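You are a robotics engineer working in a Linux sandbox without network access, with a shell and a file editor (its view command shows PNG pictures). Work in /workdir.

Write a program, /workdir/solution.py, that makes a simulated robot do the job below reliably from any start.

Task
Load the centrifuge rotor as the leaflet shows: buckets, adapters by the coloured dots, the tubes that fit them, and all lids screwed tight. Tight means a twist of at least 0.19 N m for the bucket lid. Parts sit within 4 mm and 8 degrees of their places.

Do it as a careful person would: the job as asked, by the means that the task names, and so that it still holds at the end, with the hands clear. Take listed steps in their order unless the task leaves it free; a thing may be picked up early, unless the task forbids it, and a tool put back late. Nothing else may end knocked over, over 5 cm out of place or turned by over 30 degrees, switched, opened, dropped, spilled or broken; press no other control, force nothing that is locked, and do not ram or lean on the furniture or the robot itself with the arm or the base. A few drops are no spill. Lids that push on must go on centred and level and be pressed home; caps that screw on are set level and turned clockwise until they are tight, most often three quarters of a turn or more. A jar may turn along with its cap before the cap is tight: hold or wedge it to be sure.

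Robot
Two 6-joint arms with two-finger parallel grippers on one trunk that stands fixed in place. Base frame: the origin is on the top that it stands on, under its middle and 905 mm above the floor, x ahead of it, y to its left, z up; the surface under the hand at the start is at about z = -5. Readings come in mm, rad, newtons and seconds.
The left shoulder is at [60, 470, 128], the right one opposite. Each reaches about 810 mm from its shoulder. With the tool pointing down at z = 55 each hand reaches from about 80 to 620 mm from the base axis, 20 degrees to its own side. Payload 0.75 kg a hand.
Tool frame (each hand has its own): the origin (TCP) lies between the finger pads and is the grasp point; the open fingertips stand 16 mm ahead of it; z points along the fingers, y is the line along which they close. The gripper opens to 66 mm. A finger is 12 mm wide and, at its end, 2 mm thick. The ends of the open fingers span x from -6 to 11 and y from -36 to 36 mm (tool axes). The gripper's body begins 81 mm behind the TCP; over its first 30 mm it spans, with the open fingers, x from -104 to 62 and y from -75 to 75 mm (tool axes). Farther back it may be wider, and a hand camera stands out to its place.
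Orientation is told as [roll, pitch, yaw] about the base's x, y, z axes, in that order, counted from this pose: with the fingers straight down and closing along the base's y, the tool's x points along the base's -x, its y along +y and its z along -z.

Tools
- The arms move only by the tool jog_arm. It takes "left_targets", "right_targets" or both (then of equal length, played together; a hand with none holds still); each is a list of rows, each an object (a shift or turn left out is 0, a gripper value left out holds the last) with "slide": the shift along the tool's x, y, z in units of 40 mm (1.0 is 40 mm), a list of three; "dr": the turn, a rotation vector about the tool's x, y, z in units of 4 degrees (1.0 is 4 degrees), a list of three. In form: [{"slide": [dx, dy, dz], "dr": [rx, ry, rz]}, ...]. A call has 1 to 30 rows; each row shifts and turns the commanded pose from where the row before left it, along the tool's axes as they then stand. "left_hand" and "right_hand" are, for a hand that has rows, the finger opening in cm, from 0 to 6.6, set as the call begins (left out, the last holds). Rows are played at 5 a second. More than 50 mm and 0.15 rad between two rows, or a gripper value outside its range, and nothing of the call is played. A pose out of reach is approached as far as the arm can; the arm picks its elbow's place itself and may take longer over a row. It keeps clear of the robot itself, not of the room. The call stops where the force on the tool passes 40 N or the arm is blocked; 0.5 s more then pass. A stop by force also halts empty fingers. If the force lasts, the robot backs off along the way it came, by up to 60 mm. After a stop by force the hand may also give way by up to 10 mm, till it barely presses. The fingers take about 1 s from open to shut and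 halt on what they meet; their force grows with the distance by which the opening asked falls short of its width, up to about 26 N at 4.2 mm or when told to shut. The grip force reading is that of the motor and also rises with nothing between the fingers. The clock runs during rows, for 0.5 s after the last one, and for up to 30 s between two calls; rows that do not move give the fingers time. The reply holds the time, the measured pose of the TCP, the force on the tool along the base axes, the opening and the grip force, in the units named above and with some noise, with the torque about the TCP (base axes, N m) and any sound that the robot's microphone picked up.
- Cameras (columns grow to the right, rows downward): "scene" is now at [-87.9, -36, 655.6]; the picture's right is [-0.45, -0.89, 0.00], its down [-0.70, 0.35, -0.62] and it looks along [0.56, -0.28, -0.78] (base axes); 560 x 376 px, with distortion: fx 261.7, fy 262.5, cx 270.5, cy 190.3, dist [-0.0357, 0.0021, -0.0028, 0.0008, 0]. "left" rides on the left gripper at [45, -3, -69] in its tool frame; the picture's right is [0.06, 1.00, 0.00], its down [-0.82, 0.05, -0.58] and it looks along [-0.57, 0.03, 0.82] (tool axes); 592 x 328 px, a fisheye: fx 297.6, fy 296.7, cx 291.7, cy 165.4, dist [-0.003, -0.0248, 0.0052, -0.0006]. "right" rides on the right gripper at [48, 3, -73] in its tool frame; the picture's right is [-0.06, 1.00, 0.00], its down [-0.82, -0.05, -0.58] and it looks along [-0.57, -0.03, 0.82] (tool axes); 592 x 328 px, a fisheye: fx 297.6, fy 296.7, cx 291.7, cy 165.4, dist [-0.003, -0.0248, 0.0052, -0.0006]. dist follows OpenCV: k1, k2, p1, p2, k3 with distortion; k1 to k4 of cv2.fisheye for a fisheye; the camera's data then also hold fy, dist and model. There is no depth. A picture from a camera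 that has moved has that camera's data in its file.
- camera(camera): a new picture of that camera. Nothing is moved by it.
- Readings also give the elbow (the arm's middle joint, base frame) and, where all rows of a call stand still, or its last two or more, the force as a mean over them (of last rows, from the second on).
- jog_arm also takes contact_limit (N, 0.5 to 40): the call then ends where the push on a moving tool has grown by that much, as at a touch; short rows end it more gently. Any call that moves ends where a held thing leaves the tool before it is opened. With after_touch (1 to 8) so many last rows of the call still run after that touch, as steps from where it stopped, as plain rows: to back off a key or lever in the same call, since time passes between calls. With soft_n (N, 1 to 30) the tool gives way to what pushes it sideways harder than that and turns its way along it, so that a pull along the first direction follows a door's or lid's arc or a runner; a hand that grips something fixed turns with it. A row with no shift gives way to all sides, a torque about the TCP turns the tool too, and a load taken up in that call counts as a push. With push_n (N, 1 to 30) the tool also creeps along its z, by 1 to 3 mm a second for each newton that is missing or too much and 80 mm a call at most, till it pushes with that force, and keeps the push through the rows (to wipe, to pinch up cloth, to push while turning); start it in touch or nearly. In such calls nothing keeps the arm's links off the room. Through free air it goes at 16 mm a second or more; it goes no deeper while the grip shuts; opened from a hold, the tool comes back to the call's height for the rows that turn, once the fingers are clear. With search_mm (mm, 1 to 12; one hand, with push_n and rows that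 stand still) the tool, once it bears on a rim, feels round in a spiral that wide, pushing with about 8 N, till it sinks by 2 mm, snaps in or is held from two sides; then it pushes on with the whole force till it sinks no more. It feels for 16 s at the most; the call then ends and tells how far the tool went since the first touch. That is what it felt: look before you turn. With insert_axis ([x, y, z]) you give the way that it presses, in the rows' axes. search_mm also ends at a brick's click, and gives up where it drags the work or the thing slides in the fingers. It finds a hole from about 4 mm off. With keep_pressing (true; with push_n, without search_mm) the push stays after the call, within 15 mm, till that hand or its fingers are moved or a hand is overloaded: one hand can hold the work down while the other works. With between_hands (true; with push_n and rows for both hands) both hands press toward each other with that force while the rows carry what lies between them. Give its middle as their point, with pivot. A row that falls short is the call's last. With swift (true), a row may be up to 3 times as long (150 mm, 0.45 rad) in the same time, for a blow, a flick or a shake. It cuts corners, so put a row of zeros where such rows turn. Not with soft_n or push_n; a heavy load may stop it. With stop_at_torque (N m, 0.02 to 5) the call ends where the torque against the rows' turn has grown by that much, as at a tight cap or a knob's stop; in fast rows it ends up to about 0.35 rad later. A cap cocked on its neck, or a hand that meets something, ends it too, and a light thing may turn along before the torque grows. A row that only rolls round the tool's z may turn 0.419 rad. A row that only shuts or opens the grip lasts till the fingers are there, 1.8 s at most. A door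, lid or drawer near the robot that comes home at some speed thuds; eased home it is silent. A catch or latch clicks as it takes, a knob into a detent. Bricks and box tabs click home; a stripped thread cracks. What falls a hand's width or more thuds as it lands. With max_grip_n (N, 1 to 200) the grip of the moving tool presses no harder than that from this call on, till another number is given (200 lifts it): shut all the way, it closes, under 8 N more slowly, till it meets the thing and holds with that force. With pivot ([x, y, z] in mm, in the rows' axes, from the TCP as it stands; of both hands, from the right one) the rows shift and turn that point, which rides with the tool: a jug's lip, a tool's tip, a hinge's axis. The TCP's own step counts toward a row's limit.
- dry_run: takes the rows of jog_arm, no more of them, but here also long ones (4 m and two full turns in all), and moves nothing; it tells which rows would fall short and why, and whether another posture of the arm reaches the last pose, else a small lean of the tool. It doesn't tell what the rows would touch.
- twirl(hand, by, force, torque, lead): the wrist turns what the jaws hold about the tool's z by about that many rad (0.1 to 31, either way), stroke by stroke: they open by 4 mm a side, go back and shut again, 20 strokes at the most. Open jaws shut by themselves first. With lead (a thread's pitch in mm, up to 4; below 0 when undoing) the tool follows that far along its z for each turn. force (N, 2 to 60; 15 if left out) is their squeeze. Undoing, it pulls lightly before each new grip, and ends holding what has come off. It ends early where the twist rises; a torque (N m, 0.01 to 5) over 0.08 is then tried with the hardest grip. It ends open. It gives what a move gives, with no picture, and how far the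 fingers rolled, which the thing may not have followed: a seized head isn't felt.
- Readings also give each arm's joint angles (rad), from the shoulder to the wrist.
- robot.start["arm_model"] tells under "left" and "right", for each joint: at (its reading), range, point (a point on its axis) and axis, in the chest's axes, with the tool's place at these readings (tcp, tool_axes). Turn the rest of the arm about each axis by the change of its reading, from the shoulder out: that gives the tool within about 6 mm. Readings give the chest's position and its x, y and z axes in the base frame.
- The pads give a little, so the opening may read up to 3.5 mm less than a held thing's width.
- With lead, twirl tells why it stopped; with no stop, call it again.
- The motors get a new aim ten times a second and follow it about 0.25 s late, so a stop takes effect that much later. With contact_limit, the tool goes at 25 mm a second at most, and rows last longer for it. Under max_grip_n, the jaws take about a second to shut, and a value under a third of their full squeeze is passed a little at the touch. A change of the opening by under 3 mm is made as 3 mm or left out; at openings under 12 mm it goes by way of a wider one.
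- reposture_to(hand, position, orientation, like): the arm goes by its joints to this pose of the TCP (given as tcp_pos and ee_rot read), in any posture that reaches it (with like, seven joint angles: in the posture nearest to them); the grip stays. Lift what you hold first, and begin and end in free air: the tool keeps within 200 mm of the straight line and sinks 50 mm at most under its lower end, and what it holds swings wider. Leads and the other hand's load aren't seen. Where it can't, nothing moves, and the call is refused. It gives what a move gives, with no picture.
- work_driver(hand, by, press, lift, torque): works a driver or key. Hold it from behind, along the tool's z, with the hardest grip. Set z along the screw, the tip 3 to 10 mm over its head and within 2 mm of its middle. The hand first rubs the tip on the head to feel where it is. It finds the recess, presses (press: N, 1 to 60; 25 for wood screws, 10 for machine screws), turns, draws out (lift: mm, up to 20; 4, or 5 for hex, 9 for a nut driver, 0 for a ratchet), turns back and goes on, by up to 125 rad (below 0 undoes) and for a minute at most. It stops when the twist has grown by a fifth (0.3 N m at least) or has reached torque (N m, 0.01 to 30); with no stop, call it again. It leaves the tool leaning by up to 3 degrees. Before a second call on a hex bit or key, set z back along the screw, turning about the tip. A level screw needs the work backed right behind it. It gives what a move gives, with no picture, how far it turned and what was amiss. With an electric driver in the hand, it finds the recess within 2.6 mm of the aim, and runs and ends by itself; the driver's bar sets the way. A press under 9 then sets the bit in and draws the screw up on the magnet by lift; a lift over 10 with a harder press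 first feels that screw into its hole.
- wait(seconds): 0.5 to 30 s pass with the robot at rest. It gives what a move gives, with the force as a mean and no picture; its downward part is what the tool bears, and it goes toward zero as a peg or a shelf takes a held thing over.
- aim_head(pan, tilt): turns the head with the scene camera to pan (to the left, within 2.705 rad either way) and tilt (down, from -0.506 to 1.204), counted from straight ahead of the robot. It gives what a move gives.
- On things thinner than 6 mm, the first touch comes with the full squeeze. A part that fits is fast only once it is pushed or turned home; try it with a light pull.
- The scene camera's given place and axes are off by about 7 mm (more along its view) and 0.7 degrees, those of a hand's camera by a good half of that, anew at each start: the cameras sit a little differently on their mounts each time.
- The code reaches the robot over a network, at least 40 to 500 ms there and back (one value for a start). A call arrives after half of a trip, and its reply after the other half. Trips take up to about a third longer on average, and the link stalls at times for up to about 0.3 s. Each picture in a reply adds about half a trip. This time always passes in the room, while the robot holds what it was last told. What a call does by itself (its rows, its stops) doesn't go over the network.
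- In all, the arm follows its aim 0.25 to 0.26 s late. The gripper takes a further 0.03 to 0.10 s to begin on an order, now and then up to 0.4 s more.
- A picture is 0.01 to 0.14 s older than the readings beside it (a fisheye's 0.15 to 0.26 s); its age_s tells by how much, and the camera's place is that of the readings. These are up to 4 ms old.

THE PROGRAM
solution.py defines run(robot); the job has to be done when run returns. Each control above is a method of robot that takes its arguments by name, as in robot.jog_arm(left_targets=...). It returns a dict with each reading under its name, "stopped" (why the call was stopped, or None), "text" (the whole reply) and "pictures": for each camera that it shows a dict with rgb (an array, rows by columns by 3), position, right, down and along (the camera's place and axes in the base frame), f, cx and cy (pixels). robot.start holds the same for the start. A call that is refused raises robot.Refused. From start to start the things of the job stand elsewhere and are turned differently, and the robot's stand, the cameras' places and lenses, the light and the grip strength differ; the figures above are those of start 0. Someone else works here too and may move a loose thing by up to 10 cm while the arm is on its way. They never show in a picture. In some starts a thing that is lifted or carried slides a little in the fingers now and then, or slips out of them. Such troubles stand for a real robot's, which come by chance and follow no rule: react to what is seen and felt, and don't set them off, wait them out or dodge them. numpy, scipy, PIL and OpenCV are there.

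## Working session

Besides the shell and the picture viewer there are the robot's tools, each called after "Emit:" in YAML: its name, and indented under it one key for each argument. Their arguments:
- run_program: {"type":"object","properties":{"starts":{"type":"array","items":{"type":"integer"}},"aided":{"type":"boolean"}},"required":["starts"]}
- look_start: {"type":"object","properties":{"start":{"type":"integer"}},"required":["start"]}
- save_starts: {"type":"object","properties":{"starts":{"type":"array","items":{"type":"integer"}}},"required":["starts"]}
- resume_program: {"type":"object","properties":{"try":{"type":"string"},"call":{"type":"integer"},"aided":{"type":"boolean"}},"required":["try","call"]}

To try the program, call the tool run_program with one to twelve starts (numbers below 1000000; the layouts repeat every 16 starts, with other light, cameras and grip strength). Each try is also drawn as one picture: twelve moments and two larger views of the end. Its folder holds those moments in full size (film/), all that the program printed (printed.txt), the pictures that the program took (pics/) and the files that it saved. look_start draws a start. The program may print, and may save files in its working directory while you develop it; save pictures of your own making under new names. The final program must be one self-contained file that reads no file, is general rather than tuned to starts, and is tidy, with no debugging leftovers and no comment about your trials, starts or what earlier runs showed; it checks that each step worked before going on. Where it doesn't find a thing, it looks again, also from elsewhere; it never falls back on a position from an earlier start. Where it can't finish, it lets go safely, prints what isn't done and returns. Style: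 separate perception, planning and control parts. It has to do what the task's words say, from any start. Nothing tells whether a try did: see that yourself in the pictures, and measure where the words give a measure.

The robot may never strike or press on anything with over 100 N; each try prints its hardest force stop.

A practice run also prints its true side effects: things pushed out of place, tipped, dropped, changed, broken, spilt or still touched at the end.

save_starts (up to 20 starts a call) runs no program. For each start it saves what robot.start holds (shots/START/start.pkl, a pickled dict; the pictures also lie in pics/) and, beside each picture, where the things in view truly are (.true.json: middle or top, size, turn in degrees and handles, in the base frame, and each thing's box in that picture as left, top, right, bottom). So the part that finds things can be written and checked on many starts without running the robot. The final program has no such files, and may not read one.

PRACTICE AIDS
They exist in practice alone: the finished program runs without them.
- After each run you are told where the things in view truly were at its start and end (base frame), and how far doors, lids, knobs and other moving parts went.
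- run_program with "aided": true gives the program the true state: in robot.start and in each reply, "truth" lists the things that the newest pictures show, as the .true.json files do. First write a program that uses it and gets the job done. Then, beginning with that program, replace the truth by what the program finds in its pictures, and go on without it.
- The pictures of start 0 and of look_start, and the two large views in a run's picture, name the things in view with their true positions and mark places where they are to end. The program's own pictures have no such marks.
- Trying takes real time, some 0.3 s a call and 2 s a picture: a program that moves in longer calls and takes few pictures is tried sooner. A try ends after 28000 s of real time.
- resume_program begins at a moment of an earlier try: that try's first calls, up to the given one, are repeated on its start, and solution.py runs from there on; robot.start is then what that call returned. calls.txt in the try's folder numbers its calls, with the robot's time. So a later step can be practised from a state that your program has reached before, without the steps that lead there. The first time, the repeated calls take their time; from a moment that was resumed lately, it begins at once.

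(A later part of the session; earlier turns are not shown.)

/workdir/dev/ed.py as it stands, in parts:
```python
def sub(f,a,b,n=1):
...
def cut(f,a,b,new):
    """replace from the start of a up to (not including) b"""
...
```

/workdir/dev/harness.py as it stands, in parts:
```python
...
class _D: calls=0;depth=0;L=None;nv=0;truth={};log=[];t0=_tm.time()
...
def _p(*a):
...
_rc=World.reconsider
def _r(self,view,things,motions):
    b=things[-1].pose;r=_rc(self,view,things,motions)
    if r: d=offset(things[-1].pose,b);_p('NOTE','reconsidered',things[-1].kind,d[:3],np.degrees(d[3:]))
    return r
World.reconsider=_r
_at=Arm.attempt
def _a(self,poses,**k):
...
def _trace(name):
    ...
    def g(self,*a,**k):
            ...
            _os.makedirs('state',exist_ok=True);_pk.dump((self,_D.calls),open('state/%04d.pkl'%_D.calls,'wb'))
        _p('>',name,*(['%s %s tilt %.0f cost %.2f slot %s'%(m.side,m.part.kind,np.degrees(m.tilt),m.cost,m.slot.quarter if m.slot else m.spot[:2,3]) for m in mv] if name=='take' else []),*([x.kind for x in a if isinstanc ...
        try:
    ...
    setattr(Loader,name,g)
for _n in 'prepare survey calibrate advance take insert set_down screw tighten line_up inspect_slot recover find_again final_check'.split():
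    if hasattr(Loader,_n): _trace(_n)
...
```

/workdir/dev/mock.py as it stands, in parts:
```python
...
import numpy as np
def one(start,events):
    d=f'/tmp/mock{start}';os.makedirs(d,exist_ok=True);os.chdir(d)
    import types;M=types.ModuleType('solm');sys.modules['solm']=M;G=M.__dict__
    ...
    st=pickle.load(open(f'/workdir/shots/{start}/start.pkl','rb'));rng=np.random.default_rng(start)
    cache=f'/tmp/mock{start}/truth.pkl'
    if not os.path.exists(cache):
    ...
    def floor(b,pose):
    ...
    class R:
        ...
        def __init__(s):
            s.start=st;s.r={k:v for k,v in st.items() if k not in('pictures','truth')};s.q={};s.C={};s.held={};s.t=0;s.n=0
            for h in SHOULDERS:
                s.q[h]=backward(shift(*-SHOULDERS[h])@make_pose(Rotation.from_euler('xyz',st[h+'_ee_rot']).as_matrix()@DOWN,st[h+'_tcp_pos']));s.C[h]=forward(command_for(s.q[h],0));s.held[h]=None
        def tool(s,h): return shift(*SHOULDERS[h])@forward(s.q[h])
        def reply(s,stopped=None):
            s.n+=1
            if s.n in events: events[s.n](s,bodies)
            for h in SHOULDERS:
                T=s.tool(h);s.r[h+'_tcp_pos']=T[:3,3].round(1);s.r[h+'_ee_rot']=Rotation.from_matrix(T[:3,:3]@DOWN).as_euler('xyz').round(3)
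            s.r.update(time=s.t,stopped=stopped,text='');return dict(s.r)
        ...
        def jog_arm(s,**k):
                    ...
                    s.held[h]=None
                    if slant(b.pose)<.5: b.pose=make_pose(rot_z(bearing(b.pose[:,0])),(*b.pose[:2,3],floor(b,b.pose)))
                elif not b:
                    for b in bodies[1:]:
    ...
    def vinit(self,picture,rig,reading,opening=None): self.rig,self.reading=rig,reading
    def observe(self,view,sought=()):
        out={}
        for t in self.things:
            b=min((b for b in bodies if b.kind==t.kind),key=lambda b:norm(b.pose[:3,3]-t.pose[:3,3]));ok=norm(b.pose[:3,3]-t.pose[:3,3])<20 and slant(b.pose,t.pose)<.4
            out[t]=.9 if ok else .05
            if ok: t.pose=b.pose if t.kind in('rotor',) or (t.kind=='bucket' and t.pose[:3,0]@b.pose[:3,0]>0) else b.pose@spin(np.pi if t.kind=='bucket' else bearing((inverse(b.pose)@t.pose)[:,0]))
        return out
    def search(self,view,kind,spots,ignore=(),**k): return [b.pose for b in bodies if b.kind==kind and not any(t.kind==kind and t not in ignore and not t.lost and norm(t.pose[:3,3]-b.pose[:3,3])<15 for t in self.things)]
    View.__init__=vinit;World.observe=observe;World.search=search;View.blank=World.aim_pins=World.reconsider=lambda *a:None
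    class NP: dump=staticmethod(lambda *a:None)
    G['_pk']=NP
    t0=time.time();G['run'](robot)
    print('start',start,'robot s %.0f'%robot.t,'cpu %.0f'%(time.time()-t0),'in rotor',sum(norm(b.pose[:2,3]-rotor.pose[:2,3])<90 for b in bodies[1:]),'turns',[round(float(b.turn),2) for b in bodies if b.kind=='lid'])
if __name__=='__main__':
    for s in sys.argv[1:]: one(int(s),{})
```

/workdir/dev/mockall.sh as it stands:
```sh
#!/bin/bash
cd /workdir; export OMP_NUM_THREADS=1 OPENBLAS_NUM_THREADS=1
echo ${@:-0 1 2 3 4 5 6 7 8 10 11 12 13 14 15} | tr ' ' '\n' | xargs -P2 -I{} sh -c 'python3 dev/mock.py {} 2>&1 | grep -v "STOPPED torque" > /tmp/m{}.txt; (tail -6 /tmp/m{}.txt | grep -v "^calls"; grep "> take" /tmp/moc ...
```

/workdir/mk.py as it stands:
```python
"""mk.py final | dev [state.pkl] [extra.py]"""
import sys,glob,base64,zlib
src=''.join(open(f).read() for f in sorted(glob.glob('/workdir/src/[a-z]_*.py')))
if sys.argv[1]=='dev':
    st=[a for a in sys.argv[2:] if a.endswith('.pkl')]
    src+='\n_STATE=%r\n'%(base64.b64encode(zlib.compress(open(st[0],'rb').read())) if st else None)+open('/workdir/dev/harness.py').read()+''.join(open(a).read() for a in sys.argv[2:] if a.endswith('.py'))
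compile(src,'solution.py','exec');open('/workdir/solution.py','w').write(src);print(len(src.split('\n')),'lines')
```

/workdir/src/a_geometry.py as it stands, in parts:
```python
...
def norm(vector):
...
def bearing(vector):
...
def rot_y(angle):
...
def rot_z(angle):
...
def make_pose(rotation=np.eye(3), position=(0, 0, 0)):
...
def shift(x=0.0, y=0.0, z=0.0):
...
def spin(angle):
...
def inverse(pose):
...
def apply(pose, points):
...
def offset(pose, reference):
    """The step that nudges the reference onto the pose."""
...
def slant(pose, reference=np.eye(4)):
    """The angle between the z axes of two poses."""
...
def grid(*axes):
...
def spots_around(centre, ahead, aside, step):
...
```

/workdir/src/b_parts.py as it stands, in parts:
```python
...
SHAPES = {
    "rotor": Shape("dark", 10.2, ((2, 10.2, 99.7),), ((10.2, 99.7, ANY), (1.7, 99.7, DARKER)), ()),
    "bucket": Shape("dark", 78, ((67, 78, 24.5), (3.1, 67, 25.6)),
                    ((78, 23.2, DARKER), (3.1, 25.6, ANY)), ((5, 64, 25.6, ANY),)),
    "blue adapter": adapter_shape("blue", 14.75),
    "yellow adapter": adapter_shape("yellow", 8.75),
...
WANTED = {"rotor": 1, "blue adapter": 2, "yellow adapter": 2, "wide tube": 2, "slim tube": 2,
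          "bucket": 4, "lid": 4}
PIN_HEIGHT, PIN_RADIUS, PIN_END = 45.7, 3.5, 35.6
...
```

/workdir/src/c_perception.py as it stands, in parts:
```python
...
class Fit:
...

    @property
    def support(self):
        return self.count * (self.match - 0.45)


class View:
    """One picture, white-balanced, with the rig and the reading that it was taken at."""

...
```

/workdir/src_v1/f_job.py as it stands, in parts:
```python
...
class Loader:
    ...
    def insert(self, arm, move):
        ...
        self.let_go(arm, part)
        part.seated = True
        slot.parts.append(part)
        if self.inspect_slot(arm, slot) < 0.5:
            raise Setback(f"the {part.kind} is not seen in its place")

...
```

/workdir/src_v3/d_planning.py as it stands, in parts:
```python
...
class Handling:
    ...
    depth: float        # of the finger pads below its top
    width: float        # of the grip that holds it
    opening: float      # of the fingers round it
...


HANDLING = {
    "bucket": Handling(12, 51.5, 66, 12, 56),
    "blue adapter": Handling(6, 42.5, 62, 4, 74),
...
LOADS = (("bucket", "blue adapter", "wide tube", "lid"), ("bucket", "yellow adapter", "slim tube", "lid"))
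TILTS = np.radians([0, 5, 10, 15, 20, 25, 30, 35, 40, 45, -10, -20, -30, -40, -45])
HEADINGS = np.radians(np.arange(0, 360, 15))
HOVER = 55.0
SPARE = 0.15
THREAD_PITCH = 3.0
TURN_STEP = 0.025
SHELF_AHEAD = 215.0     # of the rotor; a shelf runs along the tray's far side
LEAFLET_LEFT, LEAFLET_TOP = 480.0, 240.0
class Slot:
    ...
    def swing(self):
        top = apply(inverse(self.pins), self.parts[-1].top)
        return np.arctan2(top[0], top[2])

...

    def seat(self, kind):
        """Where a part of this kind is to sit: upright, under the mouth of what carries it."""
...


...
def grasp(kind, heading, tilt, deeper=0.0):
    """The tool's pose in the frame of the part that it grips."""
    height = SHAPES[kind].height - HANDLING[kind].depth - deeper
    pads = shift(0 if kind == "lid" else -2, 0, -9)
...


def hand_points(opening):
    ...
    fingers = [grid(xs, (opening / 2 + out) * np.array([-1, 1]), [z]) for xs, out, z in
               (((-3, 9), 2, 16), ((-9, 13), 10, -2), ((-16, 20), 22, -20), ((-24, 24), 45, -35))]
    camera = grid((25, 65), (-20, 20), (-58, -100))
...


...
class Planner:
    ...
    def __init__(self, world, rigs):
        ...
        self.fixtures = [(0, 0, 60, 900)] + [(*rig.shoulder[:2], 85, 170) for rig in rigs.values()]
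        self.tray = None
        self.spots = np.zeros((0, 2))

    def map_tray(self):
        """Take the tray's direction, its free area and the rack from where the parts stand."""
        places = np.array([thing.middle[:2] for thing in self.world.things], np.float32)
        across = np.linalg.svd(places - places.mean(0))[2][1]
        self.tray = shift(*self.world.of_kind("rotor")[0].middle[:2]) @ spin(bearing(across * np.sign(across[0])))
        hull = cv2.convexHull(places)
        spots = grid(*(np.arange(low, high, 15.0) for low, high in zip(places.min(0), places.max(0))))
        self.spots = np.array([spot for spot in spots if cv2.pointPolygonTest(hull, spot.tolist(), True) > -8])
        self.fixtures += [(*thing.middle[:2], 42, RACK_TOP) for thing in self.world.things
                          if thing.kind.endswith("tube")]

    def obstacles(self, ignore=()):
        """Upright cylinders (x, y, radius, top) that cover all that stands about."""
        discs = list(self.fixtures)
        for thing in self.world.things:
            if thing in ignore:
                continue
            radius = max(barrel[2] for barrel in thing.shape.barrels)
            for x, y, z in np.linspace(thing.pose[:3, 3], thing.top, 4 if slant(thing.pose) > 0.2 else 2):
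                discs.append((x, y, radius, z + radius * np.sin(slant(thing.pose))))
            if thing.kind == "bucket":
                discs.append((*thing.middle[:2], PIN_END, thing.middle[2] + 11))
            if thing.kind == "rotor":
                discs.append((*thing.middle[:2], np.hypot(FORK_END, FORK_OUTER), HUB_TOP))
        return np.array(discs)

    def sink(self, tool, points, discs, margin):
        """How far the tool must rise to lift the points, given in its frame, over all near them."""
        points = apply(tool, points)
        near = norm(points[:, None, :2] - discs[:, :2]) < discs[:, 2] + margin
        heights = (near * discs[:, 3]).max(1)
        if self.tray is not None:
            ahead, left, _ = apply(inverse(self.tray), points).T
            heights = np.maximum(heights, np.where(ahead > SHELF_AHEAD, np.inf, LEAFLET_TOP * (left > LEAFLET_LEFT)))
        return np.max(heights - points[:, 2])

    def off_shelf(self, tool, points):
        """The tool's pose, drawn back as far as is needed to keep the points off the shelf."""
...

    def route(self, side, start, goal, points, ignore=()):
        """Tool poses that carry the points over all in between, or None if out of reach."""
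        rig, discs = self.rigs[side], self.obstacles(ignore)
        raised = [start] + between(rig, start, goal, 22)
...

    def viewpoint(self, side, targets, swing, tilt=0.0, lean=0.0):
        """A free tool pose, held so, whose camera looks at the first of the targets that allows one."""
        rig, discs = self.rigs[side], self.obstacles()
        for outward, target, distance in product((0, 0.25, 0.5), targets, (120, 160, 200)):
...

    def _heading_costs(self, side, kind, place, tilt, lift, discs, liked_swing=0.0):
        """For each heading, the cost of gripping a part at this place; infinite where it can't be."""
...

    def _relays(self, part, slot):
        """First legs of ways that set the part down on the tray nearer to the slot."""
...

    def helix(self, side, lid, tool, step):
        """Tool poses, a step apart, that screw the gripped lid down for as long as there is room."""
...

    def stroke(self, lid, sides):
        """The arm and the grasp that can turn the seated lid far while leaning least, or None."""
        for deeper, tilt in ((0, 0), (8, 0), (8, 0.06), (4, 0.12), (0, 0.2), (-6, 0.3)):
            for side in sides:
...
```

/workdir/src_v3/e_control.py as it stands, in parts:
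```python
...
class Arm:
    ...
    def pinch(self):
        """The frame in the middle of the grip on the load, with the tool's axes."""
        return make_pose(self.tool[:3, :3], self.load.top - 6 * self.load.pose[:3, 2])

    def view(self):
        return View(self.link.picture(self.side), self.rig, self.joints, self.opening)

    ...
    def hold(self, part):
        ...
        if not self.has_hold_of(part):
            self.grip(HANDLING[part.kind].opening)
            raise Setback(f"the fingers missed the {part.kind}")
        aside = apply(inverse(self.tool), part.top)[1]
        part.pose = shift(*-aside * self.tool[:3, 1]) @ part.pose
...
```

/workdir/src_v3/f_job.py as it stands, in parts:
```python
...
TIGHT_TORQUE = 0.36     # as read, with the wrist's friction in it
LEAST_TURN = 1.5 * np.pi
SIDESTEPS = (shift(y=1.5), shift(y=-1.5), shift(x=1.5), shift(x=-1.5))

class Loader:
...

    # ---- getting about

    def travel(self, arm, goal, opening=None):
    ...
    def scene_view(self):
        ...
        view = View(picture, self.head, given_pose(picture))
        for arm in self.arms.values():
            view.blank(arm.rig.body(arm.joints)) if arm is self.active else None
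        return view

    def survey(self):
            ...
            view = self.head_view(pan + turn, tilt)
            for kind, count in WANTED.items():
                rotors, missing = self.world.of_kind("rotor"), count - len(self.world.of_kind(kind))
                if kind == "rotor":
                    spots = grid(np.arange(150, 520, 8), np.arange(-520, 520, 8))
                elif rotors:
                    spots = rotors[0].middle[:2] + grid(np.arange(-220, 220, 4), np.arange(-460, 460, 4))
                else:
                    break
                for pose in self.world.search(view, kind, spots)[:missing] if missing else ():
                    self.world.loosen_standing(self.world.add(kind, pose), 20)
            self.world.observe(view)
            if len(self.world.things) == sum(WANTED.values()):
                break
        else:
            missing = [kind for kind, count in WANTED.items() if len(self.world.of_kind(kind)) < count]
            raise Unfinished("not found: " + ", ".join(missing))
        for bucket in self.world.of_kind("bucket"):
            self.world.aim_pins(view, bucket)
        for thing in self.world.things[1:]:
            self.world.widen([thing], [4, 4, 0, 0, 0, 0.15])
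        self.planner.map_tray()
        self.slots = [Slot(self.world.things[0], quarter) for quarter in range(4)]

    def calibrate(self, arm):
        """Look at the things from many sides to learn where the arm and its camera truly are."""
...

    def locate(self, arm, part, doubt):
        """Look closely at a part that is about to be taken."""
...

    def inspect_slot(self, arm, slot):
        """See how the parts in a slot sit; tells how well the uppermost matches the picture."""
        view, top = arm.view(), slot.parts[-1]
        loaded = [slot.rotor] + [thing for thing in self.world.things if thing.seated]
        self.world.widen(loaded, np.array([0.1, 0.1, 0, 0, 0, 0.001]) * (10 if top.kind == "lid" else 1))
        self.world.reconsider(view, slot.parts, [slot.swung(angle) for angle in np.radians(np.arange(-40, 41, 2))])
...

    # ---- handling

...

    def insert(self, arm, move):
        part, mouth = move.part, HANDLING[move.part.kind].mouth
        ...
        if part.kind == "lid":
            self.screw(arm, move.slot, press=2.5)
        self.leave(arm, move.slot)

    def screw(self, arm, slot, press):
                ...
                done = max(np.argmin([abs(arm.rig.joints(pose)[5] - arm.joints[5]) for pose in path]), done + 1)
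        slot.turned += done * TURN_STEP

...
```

```bash
cd /workdir && python3 - <<'E'
exec(open('dev/ed.py').read())
sub('d','''    width: float        # of the grip''','''    side_depth: float   # the same, where it lies and is taken from above
    width: float        # of the grip''')
cut('d','    "bucket": Handling(','}\nLOADS','''    "bucket": Handling(12, 15, 51.5, 66, 12, 56),
    "blue adapter": Handling(6, 35, 42.5, 62, 4, 74),
    "yellow adapter": Handling(6, 35, 42.5, 62, 4, 74),
    "wide tube": Handling(11, 5, 32.7, 54, 6, 84),
    "slim tube": Handling(11, 5, 20.7, 44, 6, 84),
    "lid": Handling(17, 28, 55.5, 66, 73.5, 4.5),
''')
sub('d','-30, -40, -45])','-30, -40, -45,\n                    55, -55, 90, -90, 135, -135])')
sub('d','SPARE = 0.15\n','SPARE = 0.15\nSTRAY = 100.0           # how far somebody may move a loose part\n')
sub('d','SHELF_AHEAD = 215.0 ','TRAY_HALF, TRAY_THICKNESS = (160.0, 410.0), 4.0\nSHELF_AHEAD = 215.0 ')
cut('d','    height = SHAPES[kind].height - HANDLING','    pads = ','''    top, handling = SHAPES[kind].height, HANDLING[kind]
    height = np.interp(abs(tilt), np.radians([35, 90, 135]),
                       [top - handling.depth, top - handling.side_depth, handling.depth]) - deeper
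''')
sub('d','(((-3, 9), 2, 16), ((-9','(((-3, 9), 2, 13), ((-9')
sub('d','''        self.tray = None
        self.spots = np.zeros((0, 2))
''','''        self.tray = None
        self.spots = np.zeros((0, 2))
        self.failures = []      # (side, part) of each move that went wrong
''')
cut('d','    def map_tray','    def off_shelf','''    def map_tray(self):
        """Take the tray's direction and its free area from where the parts stand."""
        places = np.array([thing.middle[:2] for thing in self.world.things], np.float32)
        across = np.linalg.svd(places - places.mean(0))[2][1]
        self.tray = shift(*self.world.of_kind("rotor")[0].middle[:2]) @ spin(bearing(across * np.sign(across[0])))
        hull = cv2.convexHull(places)
        spots = grid(*(np.arange(low, high, 15.0) for low, high in zip(places.min(0), places.max(0))))
        self.spots = np.array([spot for spot in spots if cv2.pointPolygonTest(hull, spot.tolist(), True) > -8])

    def obstacles(self, ignore=(), stray=0.0):
        """Upright cylinders (x, y, radius, top) that cover all that stands about, or has strayed that far."""
        discs = self.fixtures + [(*thing.home[:2, 3], 42, RACK_TOP) for thing in self.world.things if thing.is_tube]
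        for thing in self.world.things:
            if thing in ignore:
                continue
            radius = max(barrel[2] for barrel in thing.shape.barrels)
            room = radius + stray * (not thing.seated and not thing.is_tube)
            for x, y, z in np.linspace(thing.pose[:3, 3], thing.top, 4 if slant(thing.pose) > 0.2 else 2):
                discs.append((x, y, room, z + radius * np.sin(slant(thing.pose))))
            if thing.kind == "bucket":
                discs.append((*thing.middle[:2], PIN_END, thing.middle[2] + 11))
            if thing.kind == "rotor":
                discs.append((*thing.middle[:2], np.hypot(FORK_END, FORK_OUTER), HUB_TOP))
        return np.array(discs)

    def sink(self, tool, points, discs, margin):
        """How far the tool must rise to lift the points, given in its frame, over all near them."""
        points = apply(tool, points)
        near = norm(points[:, None, :2] - discs[:, :2]) < discs[:, 2] + margin
        heights = np.where(near, discs[:, 3], -TRAY_THICKNESS).max(1)
        if self.tray is not None:
            on_tray = apply(inverse(self.tray), points)[:, :2]
            regions = [on_tray[:, 0] > SHELF_AHEAD, on_tray[:, 1] > LEAFLET_LEFT, (abs(on_tray) < TRAY_HALF).all(1)]
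            heights = np.maximum(heights, np.select(regions, [np.inf, LEAFLET_TOP, 0], -np.inf))
        return np.max(heights - points[:, 2])

''')
sub('d','rig, discs = self.rigs[side], self.obstacles(ignore)','rig, discs = self.rigs[side], self.obstacles(ignore, STRAY)')
sub('d','rig, discs = self.rigs[side], self.obstacles()','rig, discs = self.rigs[side], self.obstacles(stray=STRAY / 2)')
sub('d','''    def _heading_costs(''','''    def lookouts(self, start):
        """Points all over the tray and the bench before it, the nearest to the start first."""
        points = apply(self.tray, grid((-220, -80, 80), np.linspace(-420, 420, 7), [40]))
        return list(points[np.argsort(norm(points - start))])

    def _heading_costs(''')
cut('d','    def _relays','    def helix','''    def _free_spots(self, part, radius):
        discs = self.obstacles([part])
        return self.spots[(norm(self.spots[:, None] - discs[:, :2]) - discs[:, 2]).min(1) > radius + 18]

    def _relays(self, part, slot):
        """First legs of ways that set the part down on the tray nearer to the slot."""
        spots = self._free_spots(part, part.shape.radius)
        reach = {side: np.maximum(norm(spots - rig.shoulder[:2]), 450) for side, rig in self.rigs.items()}
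        for first, second in product(self.rigs, repeat=2) if len(spots) else ():
            best = np.argmin(np.maximum(reach[first], reach[second] + 30) + 0.05 * norm(spots - part.middle[:2]))
            spot = shift(*spots[best])
            last = self._direct(second, part, spot, slot)
            move = last and self._direct(first, part, part.pose, spot=spot)
            if move:
                move.cost += last.cost + 0.8
                yield move

    def _resting_places(self, side, part):
        """Where the arm might leave the part: first standing, then lying in line with the arm."""
        shoulder = self.rigs[side].shoulder[:2]
        if part.is_tube:
            yield part.home
        for turn in (0, np.pi) if part.is_tube else (None, 0, np.pi):
            spots = self._free_spots(part, part.shape.radius if turn is None else part.shape.height / 2)
            for _ in range(6):
                if not len(spots):
                    break
                awkward = np.maximum(abs(norm(spots - shoulder) - 420) - 80, 0)
                spot = spots[np.argmin(norm(spots - part.middle[:2]) + 2 * awkward)]
                spots = spots[norm(spots - spot) > 70]
                attitude = np.eye(4) if turn is None else spin(bearing(shoulder - spot) + turn) @ LYING
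                yield rested(part.kind, shift(*spot) @ attitude @ shift(z=-part.shape.height / 2))

    def _rightings(self, part):
        """For each arm, a move that stands a fallen part up or else lays it handier for that."""
        for side in self.rigs:
            moves = (self._direct(side, part, part.pose, spot=place) for place in self._resting_places(side, part))
            move = next(filter(None, moves), None)
            if move:
                move.cost += 0.8 + 4 * part.is_tube + 4 * slant(move.spot)
                yield move

    def best_move(self, slot, parts, side_costs):
        """The best next move that brings one of the parts toward the slot, or None."""
        parts = [part for part in parts if part.kind == slot.wanted]
        moves = [move for part in parts for side in self.rigs
                 if (move := self._direct(side, part, part.pose, slot))]
        if all(move.cost > 0.8 for move in moves):
            for part in parts:
                if slant(part.pose) > 0.5:
                    moves += self._rightings(part)
                elif not part.is_tube:
                    moves += self._relays(part, slot)
        return min(moves, default=None, key=lambda move: (
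            move.cost + side_costs[move.side] + 0.3 * self.failures.count((move.side, move.part))))

    def way_back(self, side, part, tool):
        """The move that leaves a part on the tray in the grip that the tool has on it, or None."""
        held, discs = inverse(part.pose) @ tool, self.obstacles([part])
        tilt, take = np.arctan2(-held[2, 0], -held[2, 2]), bearing(held[:, 1]) - np.pi / 2
        for place in self._resting_places(side, part):
            costs = self._heading_costs(side, part.kind, place, tilt, 40, discs, stance_of(self.rigs[side], tool)[3])
            if np.isfinite(costs).any():
                return Move(costs.min(), side, part, tilt, take, HEADINGS[costs.argmin()], spot=place)
        return None

    def handle(self, slot, sides):
        """The arm and the grasp for the top part of a swung bucket, or None."""
        part, discs = slot.parts[-1], self.obstacles(slot.parts)
        for tilt, side in product(TILTS, sides):
            costs = sum(self._heading_costs(side, part.kind, pose, tilt, 0, discs)
                        for pose in (part.pose, slot.swung(-slot.swing) @ part.pose))
            if np.isfinite(costs).any():
                return side, grasp(part.kind, HEADINGS[costs.argmin()], tilt)
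        return None

''')
sub('d','''    @property
    def frame(self):''','''    @property
    def wanted(self):
        """The kind of part that comes next, if any."""
        return (self.kinds + (None,))[len(self.parts)]

    @property
    def frame(self):''')
sub('d','''        top = apply(inverse(self.pins), self.parts[-1].top)
''','''        top = apply(inverse(self.pins), self.parts[-1].top) if self.parts else UP
''')
# ---- control
cut('e','''        """The frame in the middle of the grip on the load''','    def view','''        """The frame in the middle of the grip on the load, with the tool's axes."""
        height = apply(inverse(self.load.pose) @ self.tool, (2, 0, 5))[2]
        return make_pose(self.tool[:3, :3], apply(self.load.pose, UP * min(height, self.load.shape.height - 5)))

''')
sub('e','''            self.grip(HANDLING[part.kind].opening)
            raise''','''            self.grip(HANDLING[part.kind].opening)
            part.lose()
            raise''')
# ---- job
sub('f','LEAST_TURN = 1.5 * np.pi\n','LEAST_TURN, MOST_TURN = 1.5 * np.pi, 6 * np.pi\nMOST_SWING = 0.1\nMOST_STEPS = 90\n')
sub('f','''        for arm in self.arms.values():
            view.blank(arm.rig.body(arm.joints)) if arm is self.active else None
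''','''        if self.active:
            view.blank(self.active.rig.body(self.active.joints))
''')
cut('f','''            for kind, count in WANTED.items():
                rotors''','    def calibrate','''            for kind, count in WANTED.items():
                missing = count - len(self.world.of_kind(kind))
                if missing and (kind == "rotor" or self.world.things):
                    spots = (spots_around(np.array([335, 0]), 185, 520, 8) if kind == "rotor"
                             else spots_around(self.rotor.middle, 220, 460, 4))
                    for pose in self.world.search(view, kind, spots, STANDING)[:missing]:
                        self.world.loosen_resting(self.world.add(kind, pose), 20)
            self.world.observe(view)
            if len(self.world.things) == sum(WANTED.values()):
                break
        if len(self.world.things) < sum(WANTED.values()) / 2:
            raise Unfinished("the tray with the rotor is not found")
        for thing in self.world.things[1:]:
            self.world.widen([thing], [4, 4, 0, 0, 0, 0.15])
        self.planner.map_tray()
        for kind, count in WANTED.items():
            for _ in range(count - len(self.world.of_kind(kind))):
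                self.world.add(kind, self.rotor.pose).lose()
        self.slots = [Slot(self.rotor, quarter) for quarter in range(4)]

''')
sub('f','''    # ---- getting about
''','''    @property
    def rotor(self):
        return self.world.things[0]

    # ---- getting about
''')
cut('f','    def locate(self','    def inspect_slot','''    def look_at(self, target, swing=0.0):
        """Bring a hand's camera over the target; gives that arm, or None if it is out of reach."""
        for side in sorted(self.arms, key=lambda side: norm(SHOULDERS[side] - target)):
            tool = self.planner.viewpoint(side, [target], swing)
            if tool is not None:
                arm = self.employ(side)
                self.travel(arm, tool, FULL_OPENING)
                return arm
        return None

    def locate(self, arm, part, doubt):
        """Look closely at a loose part; tells whether it is where it is thought to be."""
        view, before = arm.view(), part.pose
        self.world.loosen_resting(part, doubt)
        match = self.world.observe(view, [part]).get(part, 0)
        if part.kind == "bucket" and match > 0.4:
            self.world.aim_pins(view, part)
            self.world.loosen_resting(part, 1)
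            match = self.world.observe(view).get(part, 0)
        if match < 0.5:
            part.pose = before
            part.lose()
        elif slant(part.pose) < 0.2 and part.pose[2, 3] < 12:
            part.home = rested(part.kind, part.pose)
        return not part.lost

    def inspect_load(self, arm, pins=False):
        """See how the part sits in the fingers; tells whether it is seen there."""
        part = arm.load
        if not arm.has_hold_of(part):
            raise Setback(f"the {part.kind} is not in the fingers")
        view, pinch = arm.view(), arm.pinch
        slips = [shift(z=-slide) @ pinch @ make_pose(rot_y(angle)) @ inverse(pinch)
                 for angle, slide in grid(np.radians(np.arange(-60, 61, 3)), (-3, 0, 3, 6, 10, 15))]
        self.world.reconsider(view, [part], slips)
        self.world.loosen(part, [0.7, 1, 2, 0.012, 0.012, 0.02], arm.pinch)
        seen = self.world.observe(view, [part]).get(part, 0) > World.MATCH
        if seen and pins:
            self.world.aim_pins(view, part)
        return seen

''')
cut('f','    # ---- handling','    def seat(self','''    # ---- finding things again

    def find_rotor(self):
        """Follow the rotor, with all that is in it, to where it has been moved."""
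        self.activate(None)
        rotor, loaded = self.rotor, self.loaded()
        poses = self.world.search(self.scene_view(), "rotor", spots_around(rotor.middle, 160, 160, 8), STANDING)
        if not poses:
            raise Unfinished("the rotor is not found again")
        pose = poses[0] @ spin(np.pi * (poses[0][:3, 0] @ rotor.pose[:3, 0] < 0))
        self.world.move(loaded, pose @ inverse(rotor.pose))
        rotor.misses = 0
        for swing in (1.0, -1.0):
            arm = self.look_at(rotor.middle + UP * 50, swing)
            if arm:
                self.world.widen(loaded, [5, 5, 0, 0, 0, 0.05])
                self.world.observe(arm.view(), [rotor])

    def find_in_slot(self, part, slot):
        """Tells whether a part that was lost over the slot has fallen in, wholly or part of the way."""
        for swing in (0.0, 1.2, -1.2):
            arm = self.look_at(apply(slot.frame, UP * 100), swing)
            if arm:
                place, part.misses, part.sunk = slot.seat(part.kind), 0, 0
                part.pose = place @ spin(bearing((inverse(place) @ part.pose)[:, 0]))
                lifts = [shift(z=height) for height in np.arange(0, HANDLING[part.kind].mouth + 3, 3)]
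                self.world.reconsider(arm.view(), [part], lifts)
                if self.locate(arm, part, 2):
                    if part.kind != "lid" and norm(offset(part.pose, place)[:3]) < 5:
                        self.seat(part, slot)
                    return True
        return False

    def find_on_bench(self, part):
        """Search with the scene camera, then look closely wherever the part may be; tells whether it is found."""
        self.activate(None)
        last, part.sunk = np.r_[part.middle[:2], 40], Thing(part.kind).sunk
        sightings = self.world.search(self.scene_view(), part.kind, spots_around(last, 350, 450, 5), ATTITUDES)
        targets = [np.r_[apply(pose, UP * np.mean(part.shape.coloured))[:2], 40] for pose in sightings[:3]]
        for target in targets + [last] + self.planner.lookouts(last):
            arm = self.look_at(target)
            poses = arm and self.world.search(arm.view(), part.kind, spots_around(target, 140, 140, 4), ATTITUDES)
            if poses:
                part.pose, part.misses = poses[0], 0
                if self.locate(self.look_at(part.middle, 0.5) or arm, part, 4):
                    return True
        return False

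    def find_again(self, part):
        for slot in self.slots:
            if part in slot.parts:
                self.unseat(slot)
            if slot.wanted == part.kind and norm(offset(part.pose, slot.frame)[:2]) < 20:
                if self.find_in_slot(part, slot):
                    return
        if not self.find_on_bench(part):
            raise Unfinished(f"a {part.kind} is not found")

    # ---- handling

    def take(self, arm, move):
        """Grip the part and lift it; tells False if it stands otherwise than the move was planned for."""
        part, handling = move.part, HANDLING[move.part.kind]
        held, planned = grasp(part.kind, move.take, move.tilt), part.pose
        self.travel(arm, part.pose @ held @ shift(z=-HOVER), handling.opening)
        if not self.locate(arm, part, 7):
            return False
        moved = offset(part.pose, planned)
        if norm(moved[:3]) > 20 or norm(moved[3:]) > 0.35:
            return False
        arm.straight(part.pose @ held @ shift(z=-handling.depth - 17), 7)
        if not self.locate(arm, part, 2):
            raise Setback(f"the {part.kind} is not where it was")
        if not arm.settle(part.pose @ held, 1.8, 2.0):
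            raise Setback(f"the fingers do not get round the {part.kind}")
        arm.hold(part)
        arm.straight(shift(z=50 if part.is_tube else 25) @ arm.tool, 7)
        part.sunk, lifted = 0, part.top
        if not self.inspect_load(arm, pins=part.kind == "bucket"):
            raise Setback(f"the {part.kind} is not seen in the fingers")
        if abs(move.tilt) < 0.65 and lifted[2] - part.top[2] > handling.depth:
            raise Setback(f"the {part.kind} has slid to the fingertips")
        return True

    def tool_for(self, arm, move, height):
        """The tool's pose that has its load at this height above the move's place."""
        held = inverse(arm.load.pose) @ arm.tool
        heading = move.take if move.slot and arm.load.kind == "bucket" else bearing(held[:, 1]) - np.pi / 2
        return shift(z=height) @ move.place @ spin(move.put - heading) @ held

    def lower(self, arm, move, height):
        """Lower the load to this height above its place; tells whether it got there unhindered."""
        arm.descend(self.tool_for(arm, move, height))
        short = offset(arm.load.pose, move.place)[2] - max(height, 0)
        if height < 0:
            return short < (3.2 if move.slot and move.part.kind == "lid" else 5)
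        return short < (1.5 if arm.pressing else 4)

    def line_up(self, arm, move, high, low):
        """Come down from the one height to the other till the load hangs right above its place."""
        for tolerance in (0.9, 1.2, 1.6, 2.2):
            arm.straight(self.tool_for(arm, move, (high + low) / 2))
            if self.inspect_load(arm):
                if move.slot and self.rotor.misses:
                    raise Setback("the rotor is not seen where it was")
                arm.straight(self.tool_for(arm, move, low))
                if norm(offset(arm.load.pose, move.place)[:2]) < tolerance:
                    return
            arm.straight(self.tool_for(arm, move, high), 7)
        raise Setback(f"the {arm.load.kind} does not come over its place")

    def let_go(self, arm):
        arm.release(HANDLING[arm.load.kind].opening)
        arm.back_off(45)

    def set_down(self, arm, move):
        """Leave the load on the tray, or a tube in its hole of the rack."""
        part, racked = move.part, move.part.is_tube and slant(move.spot) < 0.5
        self.travel(arm, self.tool_for(arm, move, 22 + RACK_TOP * racked))
        if racked:
            self.line_up(arm, move, RACK_TOP + 22, RACK_TOP)
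            if not all(self.lower(arm, move, height) for height in (28, 18, 8)):
                raise Setback("the tube does not go into the rack")
        else:
            self.inspect_load(arm)
            self.lower(arm, move, 8)
        self.lower(arm, move, -1)
        part.pose, part.sunk = rested(part.kind, part.pose), Thing(part.kind).sunk
        part.astray = slant(move.spot) > 0.5
        self.let_go(arm)
        self.locate(arm, part, 3)

''')
cut('f','    def seat(self','    def insert(self','''    def loaded(self):
        return [self.rotor] + [part for slot in self.slots for part in slot.parts]

    def seat(self, part, slot):
        """Take the part as sitting in the slot, with the play that it has there."""
        place = slot.seat(part.kind)
        part.pose = place @ spin(bearing((inverse(place) @ part.pose)[:, 0]))
        part.seated, part.astray, part.sunk = True, False, HANDLING[part.kind].mouth * (part.kind != "lid")
        self.world.loosen(part, [0.8, 0.8, 0.3, 0.008, 0.008, 0.02], shift(*part.middle))
        if part not in slot.parts:
            slot.parts.append(part)

    def unseat(self, slot):
        """Take the slot's top part as loose again."""
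        part, slot.turned, slot.tight = slot.parts.pop(), 0.0, False
        part.seated, part.astray = False, True

    def leave(self, arm, slot):
        """Let go of the part in the slot, and see that it stays there; of a lid, the next grip tells that."""
        part = arm.load
        self.seat(part, slot)
        self.let_go(arm)
        if self.inspect_slot(arm, slot) < 0.5 and part.kind != "lid":
            part.lose()

''')
sub('f','''        loaded = [slot.rotor] + [thing for thing in self.world.things if thing.seated]
        self.world.widen(loaded, ''','''        self.world.widen(self.loaded(), ''')
sub('f','''            self.screw(arm, move.slot, press=2.5)
''','''            part.seated = True
            move.slot.parts.append(part)
            self.screw(arm, move.slot, press=2.5)
''')
cut('f','        slot.turned += done * TURN_STEP',None,'''        if slot.tight and slot.turned + done * TURN_STEP < LEAST_TURN:
            # A lid that binds so soon sits cocked.
            slot.tight = False
            arm.attempt(path[done::-3], touching=True)
        else:
            slot.turned += done * TURN_STEP

    def grip_in_slot(self, slot, plan):
        """Grip the slot's top part with the arm and the grasp that the plan gives."""
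        part = slot.parts[-1]
        found = plan(slot, sorted(self.arms, key=lambda side: self.arms[side] is not self.active))
        if found is None:
            raise Unfinished(f"a {part.kind} in the rotor is out of reach")
        arm, held = self.employ(found[0]), found[1]
        self.travel(arm, eased(arm.rig, part.pose @ held @ shift(z=-45)), HANDLING[part.kind].opening)
        self.inspect_slot(arm, slot)
        if self.rotor.misses:
            raise Setback("the rotor is not seen where it was")
        arm.straight(eased(arm.rig, part.pose @ held @ shift(z=-25)))
        if not arm.settle(part.pose @ held, 2.0, 3.0):
            raise Setback(f"the fingers do not get round the {part.kind}")
        arm.hold(part)
        return arm

    def tighten(self, slot):
        """Turn the slot's lid on by a stroke; one that finds no thread is to be put on anew."""
        arm = self.grip_in_slot(slot, self.planner.stroke)
        self.screw(arm, slot, press=1.0)
        self.leave(arm, slot)
        if slot.turned > MOST_TURN and not slot.tight:
            self.unseat(slot)

    def straighten(self, slot):
        """Swing the slot's bucket back upright."""
        arm = self.grip_in_slot(slot, self.planner.handle)
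        motion = slot.swung(-slot.swing)
        arm.follow([slot.swung(-share * slot.swing) @ arm.tool for share in np.linspace(0.2, 1, 5)], touching=True)
        self.world.move(slot.parts[:-1], motion)
        self.leave(arm, slot)

    # ---- the order of work

    def next_move(self):
        """The next move of the leaflet's present step; a part astray and the hardest slot come first."""
        level = min(len(slot.parts) for slot in self.slots)
        slots = [slot for slot in self.slots if len(slot.parts) == level]
        loose = [part for part in self.world.things if not part.seated]
        side_costs = {side: 0.12 * (arm is not self.active) + 0.2 * (not arm.calibrated)
                      for side, arm in self.arms.items()}
        for parts in ([part for part in loose if part.astray], loose):
            moves = [move for slot in slots if (move := self.planner.best_move(slot, parts, side_costs))]
            if moves:
                return max(moves, key=lambda move: move.cost)
        raise Unfinished("no part for the next step can be brought to the rotor")

    def carry_out(self, move):
        arm = self.employ(move.side)
        try:
            if self.take(arm, move):
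                (self.insert if move.slot else self.set_down)(arm, move)
        except Setback:
            self.planner.failures.append((move.side, move.part))
            raise

    def advance(self):
        """Do the one thing that is due next."""
        self.world.observe(self.scene_view())
        lost = [thing for thing in self.world.things if thing.lost]
        swung = [slot for slot in self.slots if abs(slot.swing) > MOST_SWING]
        slack = [slot for slot in self.slots if not slot.wanted and not slot.tight]
        if self.rotor.lost:
            self.find_rotor()
        elif lost:
            self.find_again(lost[0])
        elif swung:
            self.straighten(swung[0])
        elif slack:
            self.tighten(slack[0])
        else:
            self.carry_out(self.next_move())

    def recover(self):
        """After a setback, empty the hand safely and draw it clear."""
        arm = self.active
        part = arm and arm.load
        if part and not part.seated and not arm.has_hold_of(part):
            part.lose()
            arm.release(arm.opening)
            arm.back_off(45)
        elif part and not part.seated:
            move = self.planner.way_back(arm.side, part, arm.tool)
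            if move is None:
                raise Unfinished(f"there is no place to leave the {part.kind}")
            self.set_down(arm, move)
        elif part:
            self.let_go(arm)
        elif arm:
            with suppress(Setback):
                arm.back_off(30)

    def prepare(self):
        for arm in self.arms.values():
            self.park(arm)
        self.survey()
        for side in sorted(SHOULDERS, key=lambda side: -norm(SHOULDERS[side] - self.rotor.middle)):
            with suppress(Setback):
                self.calibrate(self.activate(side))

    def left_to_do(self):
        """What is still amiss, in words."""
        amiss = [] if self.slots else ["the rotor is not loaded"]
        for slot in self.slots:
            if slot.wanted:
                amiss.append(f"place {slot.quarter + 1} lacks its " + ", ".join(slot.kinds[len(slot.parts):]))
            elif not slot.tight:
                amiss.append(f"the lid of place {slot.quarter + 1} is not tight")
            elif abs(slot.swing) > MOST_SWING:
                amiss.append(f"the bucket of place {slot.quarter + 1} hangs askew")
        return amiss

    def load(self):
        troubles = 0
        for _ in range(MOST_STEPS):
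            try:
                if troubles:
                    self.recover()
                if not self.left_to_do():
                    return
                self.advance()
                troubles = 0
            except Setback:
                troubles += 1
                if troubles > 7:
                    raise
        raise Unfinished("too many steps have gone wrong")

    def withdraw(self):
        """Leave what is still held on whatever is below it, and take the hands away."""
        arm = self.active
        if arm and arm.load:
            with suppress(Setback, Unfinished):
                self.recover()
        with suppress(Setback):
            if arm and arm.load:
                lowest = apply(arm.load.pose, part_points(arm.load))[:, 2].min()
                arm.attempt(between(arm.rig, arm.tool, shift(z=-lowest) @ arm.tool, 4), contact_limit=25)
                self.let_go(arm)
            self.activate(None)


def run(robot):
    loader = Loader(robot)
    try:
        loader.prepare()
        loader.load()
    except (Setback, Unfinished) as trouble:
        print(f"Not done, because {trouble}:", "; ".join(loader.left_to_do()))
    else:
        print("The rotor is loaded and all four lids are tight.")
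    finally:
        loader.withdraw()
''')
sub('d','''    def stroke(self, lid, sides):
        """The arm and the grasp that can turn the seated lid far while leaning least, or None."""
''','''    def stroke(self, slot, sides):
        """The arm and the grasp that can turn the slot's lid far while leaning least, or None."""
        lid = slot.parts[-1]
''')
# harness + mock
sub('dev/harness.py',"recover find_again final_check","recover find_again find_in_slot find_on_bench find_rotor straighten withdraw")
sub('dev/harness.py',"""    b=things[-1].pose;r=_rc(self,view,things,motions)
    if r: d""","""    b=things[-1].pose;r=_rc(self,view,things,motions)
    if b is not things[-1].pose: d""")
sub('dev/harness.py',"_at=Arm.attempt","""_se=World.search
def _s(self,view,kind,spots,attitudes):
    _D.nv+=1;_os.makedirs('obs',exist_ok=True);_pk.dump((self,view.args,[],_D.L.link.readings.get('truth')),open('obs/%03d.pkl'%_D.nv,'wb'))
    P=_se(self,view,kind,spots,attitudes);_p('obs %d search'%_D.nv,kind,spots.mean(0),*['%s ax %s'%(apply(p,UP*SHAPES[kind].height/2),p[:3,2]) for p in P[:4]]);return P
World.search=_s
_at=Arm.attempt""")
sub('dev/harness.py',"m.slot.quarter if m.slot else m.spot[:2,3])","m.slot.quarter if m.slot else (m.spot[:2,3].round().tolist()+[round(float(m.spot[2,2]))]))")
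cut('dev/mock.py','    def observe(self','    View.__init__=vinit','''    def observe(self,view,sought=()):
        out={}
        for t in self.things:
            if t.lost: continue
            b=min((b for b in bodies if b.kind==t.kind),key=lambda b:norm(b.pose[:3,3]-t.pose[:3,3]));ok=norm(b.pose[:3,3]-t.pose[:3,3])<20 and slant(b.pose,t.pose)<.4
            out[t]=.9 if ok else .05
            if ok: t.misses=0;t.pose=b.pose if t.kind in('rotor',) or (t.kind=='bucket' and t.pose[:3,0]@b.pose[:3,0]>0) else b.pose@spin(np.pi if t.kind=='bucket' else bearing((inverse(b.pose)@t.pose)[:,0]))
            elif not(t.held or t.seated): t.misses+=.7
        return out
    def search(self,view,kind,spots,attitudes): return [b.pose for b in bodies if b.kind==kind and norm(spots-b.pose[:2,3]).min()<30 and not any(t.kind==kind and not t.lost and norm(t.pose[:3,3]-b.pose[:3,3])<15 for t in self.things)]
''')
sub('dev/mock.py',"""                    if slant(b.pose)<.5: b.pose=make_pose(rot_z(bearing(b.pose[:,0])),(*b.pose[:2,3],floor(b,b.pose)))
""","""                    b.pose=make_pose(rot_z(bearing(b.pose[:,0])),(*b.pose[:2,3],floor(b,b.pose))) if slant(b.pose)<.5 else rested(b.kind,b.pose)
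""")
sub('dev/mock.py',"            if s.n in events: events[s.n](s,bodies)\n","""            for h in SHOULDERS:
                if events and s.held[h] and s.held[h][0].kind.startswith(events[0][:2]) and s.held[h][0].pose[2,3]>70:
                    b=s.held[h][0];s.held[h]=None;s.r[h+'_grip_width']=0;stopped='stopped in row 1: the held thing left the tool';e=events.pop(0);rg=np.random.default_rng(int(e[3:] or 0))
                    while 1:
                        p=b.pose[:2,3]+rg.normal(size=2)*70
                        if 130<p[0]<rotor.pose[0,3]+130 and all(norm(p-o.pose[:2,3])>SHAPES[o.kind].radius+SHAPES[b.kind].height/2+5+20*o.kind.endswith('tube') for o in bodies if o is not b): break
                    b.pose=rested(b.kind,shift(*p)@spin(rg.uniform(0,7))@{'s':np.eye(4),'u':make_pose(DOWN),'l':LYING}[e[2]]@shift(z=-SHAPES[b.kind].height/2))
""")
sub('dev/mock.py',"def one(start,events):\n    d=f'/tmp/mock{start}'","def one(tag):\n    start,*events=tag.split('_');start=int(start)\n    d=f'/tmp/mock{tag}'")
sub('dev/mock.py',"cache=f'/tmp/mock{start}/truth.pkl'","cache=f'/tmp/mocktruth{start}.pkl'")
sub('dev/mock.py',"one(int(s),{})","one(s)")
sub('dev/mock.py',"print('start',start,","print('start',tag,")
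sub('dev/mockall.sh','grep -v "^calls"','grep -v -E "^calls|all four|left the tool|arm stopped"')
sub('dev/mockall.sh','slot (.).*/','slot (.|\\[.*([01])\\])$/')
sub('dev/mockall.sh','''>\\4/" |''','''>\\4/; s/\\[.*([01])\\]/T\\1/" |''')
E
python3 mk.py dev && dev/mockall.sh 0 5 0_bul_bll_sll_liu 3_buu_yeu_wil_lil | cut -c1-400
```

```text
2079 lines
start 0 robot s 903 cpu 18 in rotor 16 turns [9.27, 9.27, 9.25, 9.27]
r:bu0>2 r:bu0>0 r:bu0>1 r:bu10>3 r:bl0>0 r:bl0>2 r:ye0>3 r:ye0>1 r:wi0>0 r:wi0>2 r:sl0>3 r:sl0>1 r:li0>3 r:li0>0 r:li10>1 l:li0>T1 r:li0>2 
145 no part for the next step can be brought to the rotor
Not done, because no part for the next step can be brought to the rotor: place 1 lacks its blue adapter, wide tube, lid; place 2 lacks its yellow adapter, slim tube, lid; place 3 lacks its blue adapter, wide tube, lid; place 4 lacks its bucket, yellow adapter, slim tube, lid
start 0_bul_bll_sll_liu robot s 254 cpu 10 in rotor 3 turns [0.0, 0.0, 0.0, 0.0]
r:bu0>2 r:bu0>2 r:bu0>0 r:bu10>1 
start 5 robot s 1030 cpu 31 in rotor 16 turns [9.26, 9.27, 9.25, 9.27]
r:bu25>3 l:bu0>T1 r:bu15>2 l:bu10>0 l:bu0>1 r:bl15>0 r:bl0>2 r:ye0>1 r:ye0>3 r:wi20>0 r:sl10>1 r:sl5>3 r:wi0>2 r:li15>0 l:li0>T1 r:li5>3 l:li0>T1 r:li5>2 l:li5>1 
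145 no part for the next step can be brought to the rotor
Not done, because no part for the next step can be brought to the rotor: place 1 lacks its blue adapter, wide tube, lid; place 2 lacks its yellow adapter, slim tube, lid; place 3 lacks its blue adapter, wide tube, lid; place 4 lacks its bucket, yellow adapter, slim tube, lid
start 3_buu_yeu_wil_lil robot s 256 cpu 8 in rotor 3 turns [0.0, 0.0, 0.0, 0.0]
r:bu0>2 r:bu0>2 r:bu0>0 r:bu0>1 
```

```bash
cd /workdir && cat > /tmp/d.py <<'E'
exec(open('/workdir/dev/lib.py').read())
L,_=pickle.load(open(sorted(glob.glob(f'/tmp/mock{sys.argv[1]}/state/*'))[-1],'rb'));P=L.planner
part=[t for t in L.world.things if t.astray][0];print(part.kind,part.middle,part.pose[:3,2],(inverse(P.tray)@part.pose)[:3,3])
for side in P.rigs:
    d=P.obstacles([part])
    ok=[t for t in TILTS if np.isfinite(P._heading_costs(side,part.kind,part.pose,t,60,d)).any()]
    print(side,'take',np.degrees(ok))
    for pl in P._resting_places(side,part):
        print('  ',pl[:3,3],pl[:3,2],[int(np.isfinite(P._heading_costs(side,part.kind,pl,t,60,d)).sum()) for t in ok],bool(P._direct(side,part,part.pose,spot=pl)))
E
python3 /tmp/d.py 0_bul_bll_sll_liu;python3 /tmp/d.py 3_buu_yeu_wil_lil
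```

```text
Traceback (most recent call last):
  File "/tmp/d.py", line 2, in <module>
    L,_=pickle.load(open(sorted(glob.glob(f'/tmp/mock{sys.argv[1]}/state/*'))[-1],'rb'));P=L.planner
        ~~~~~~~~~~~^^^^^^^^^^^^^^^^^^^^^^^^^^^^^^^^^^^^^^^^^^^^^^^^^^^^^^^^^^^^^^^^^^^^^
EOFError: Ran out of input
Traceback (most recent call last):
  File "/tmp/d.py", line 2, in <module>
    L,_=pickle.load(open(sorted(glob.glob(f'/tmp/mock{sys.argv[1]}/state/*'))[-1],'rb'));P=L.planner
        ~~~~~~~~~~~^^^^^^^^^^^^^^^^^^^^^^^^^^^^^^^^^^^^^^^^^^^^^^^^^^^^^^^^^^^^^^^^^^^^^
EOFError: Ran out of input
```

```bash
cd /workdir && python3 - <<'E'
exec(open('dev/ed.py').read())
sub('dev/mock.py',"dump=staticmethod(lambda *a:None)","dump=staticmethod(lambda o,f:'state' in f.name and pickle.dump(o,f))")
E
dev/mockall.sh 0_bul 3_buu >/dev/null; python3 /tmp/d.py 0_bul | awk 'NR<4||/take/||NR>20&&NR%3==0';python3 /tmp/d.py 3_buu| awk 'NR<4||/take/||NR>20&&NR%3==0'
```

```text
bucket [ 183.98 -353.78   24.5 ] [ 0.97 -0.24  0.  ] [-175.33  -81.12   24.5 ]
left take []
   [277.06  22.82   0.  ] [0. 0. 1.] [] False
right take []
   [ 367.06 -112.18    0.  ] [0. 0. 1.] [] False
   [328.02 -49.29  24.5 ] [-0.54 -0.84  0.  ] [] False
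   [389.63  -5.38  24.5 ] [-0.58 -0.82  0.  ] [] False
   [ 370.32 -140.57   24.5 ] [0.69 0.73 0.  ] [] False
   [361.18   4.88  24.5 ] [0.54 0.84 0.  ] [] False
bucket [ 202.73 -442.68   39.  ] [ 0.  0. -1.] [-139.77  -90.09   78.  ]
left take []
   [285.09 -51.57   0.  ] [0. 0. 1.] [] False
right take []
   [ 375.09 -201.57    0.  ] [0. 0. 1.] [] False
   [ 340.43 -141.92   24.5 ] [-0.65 -0.76  0.  ] [] False
   [400.84 -82.28  24.5 ] [-0.66 -0.75  0.  ] [] False
   [ 279.   -129.37   24.5 ] [0.54 0.84 0.  ] [] False
```

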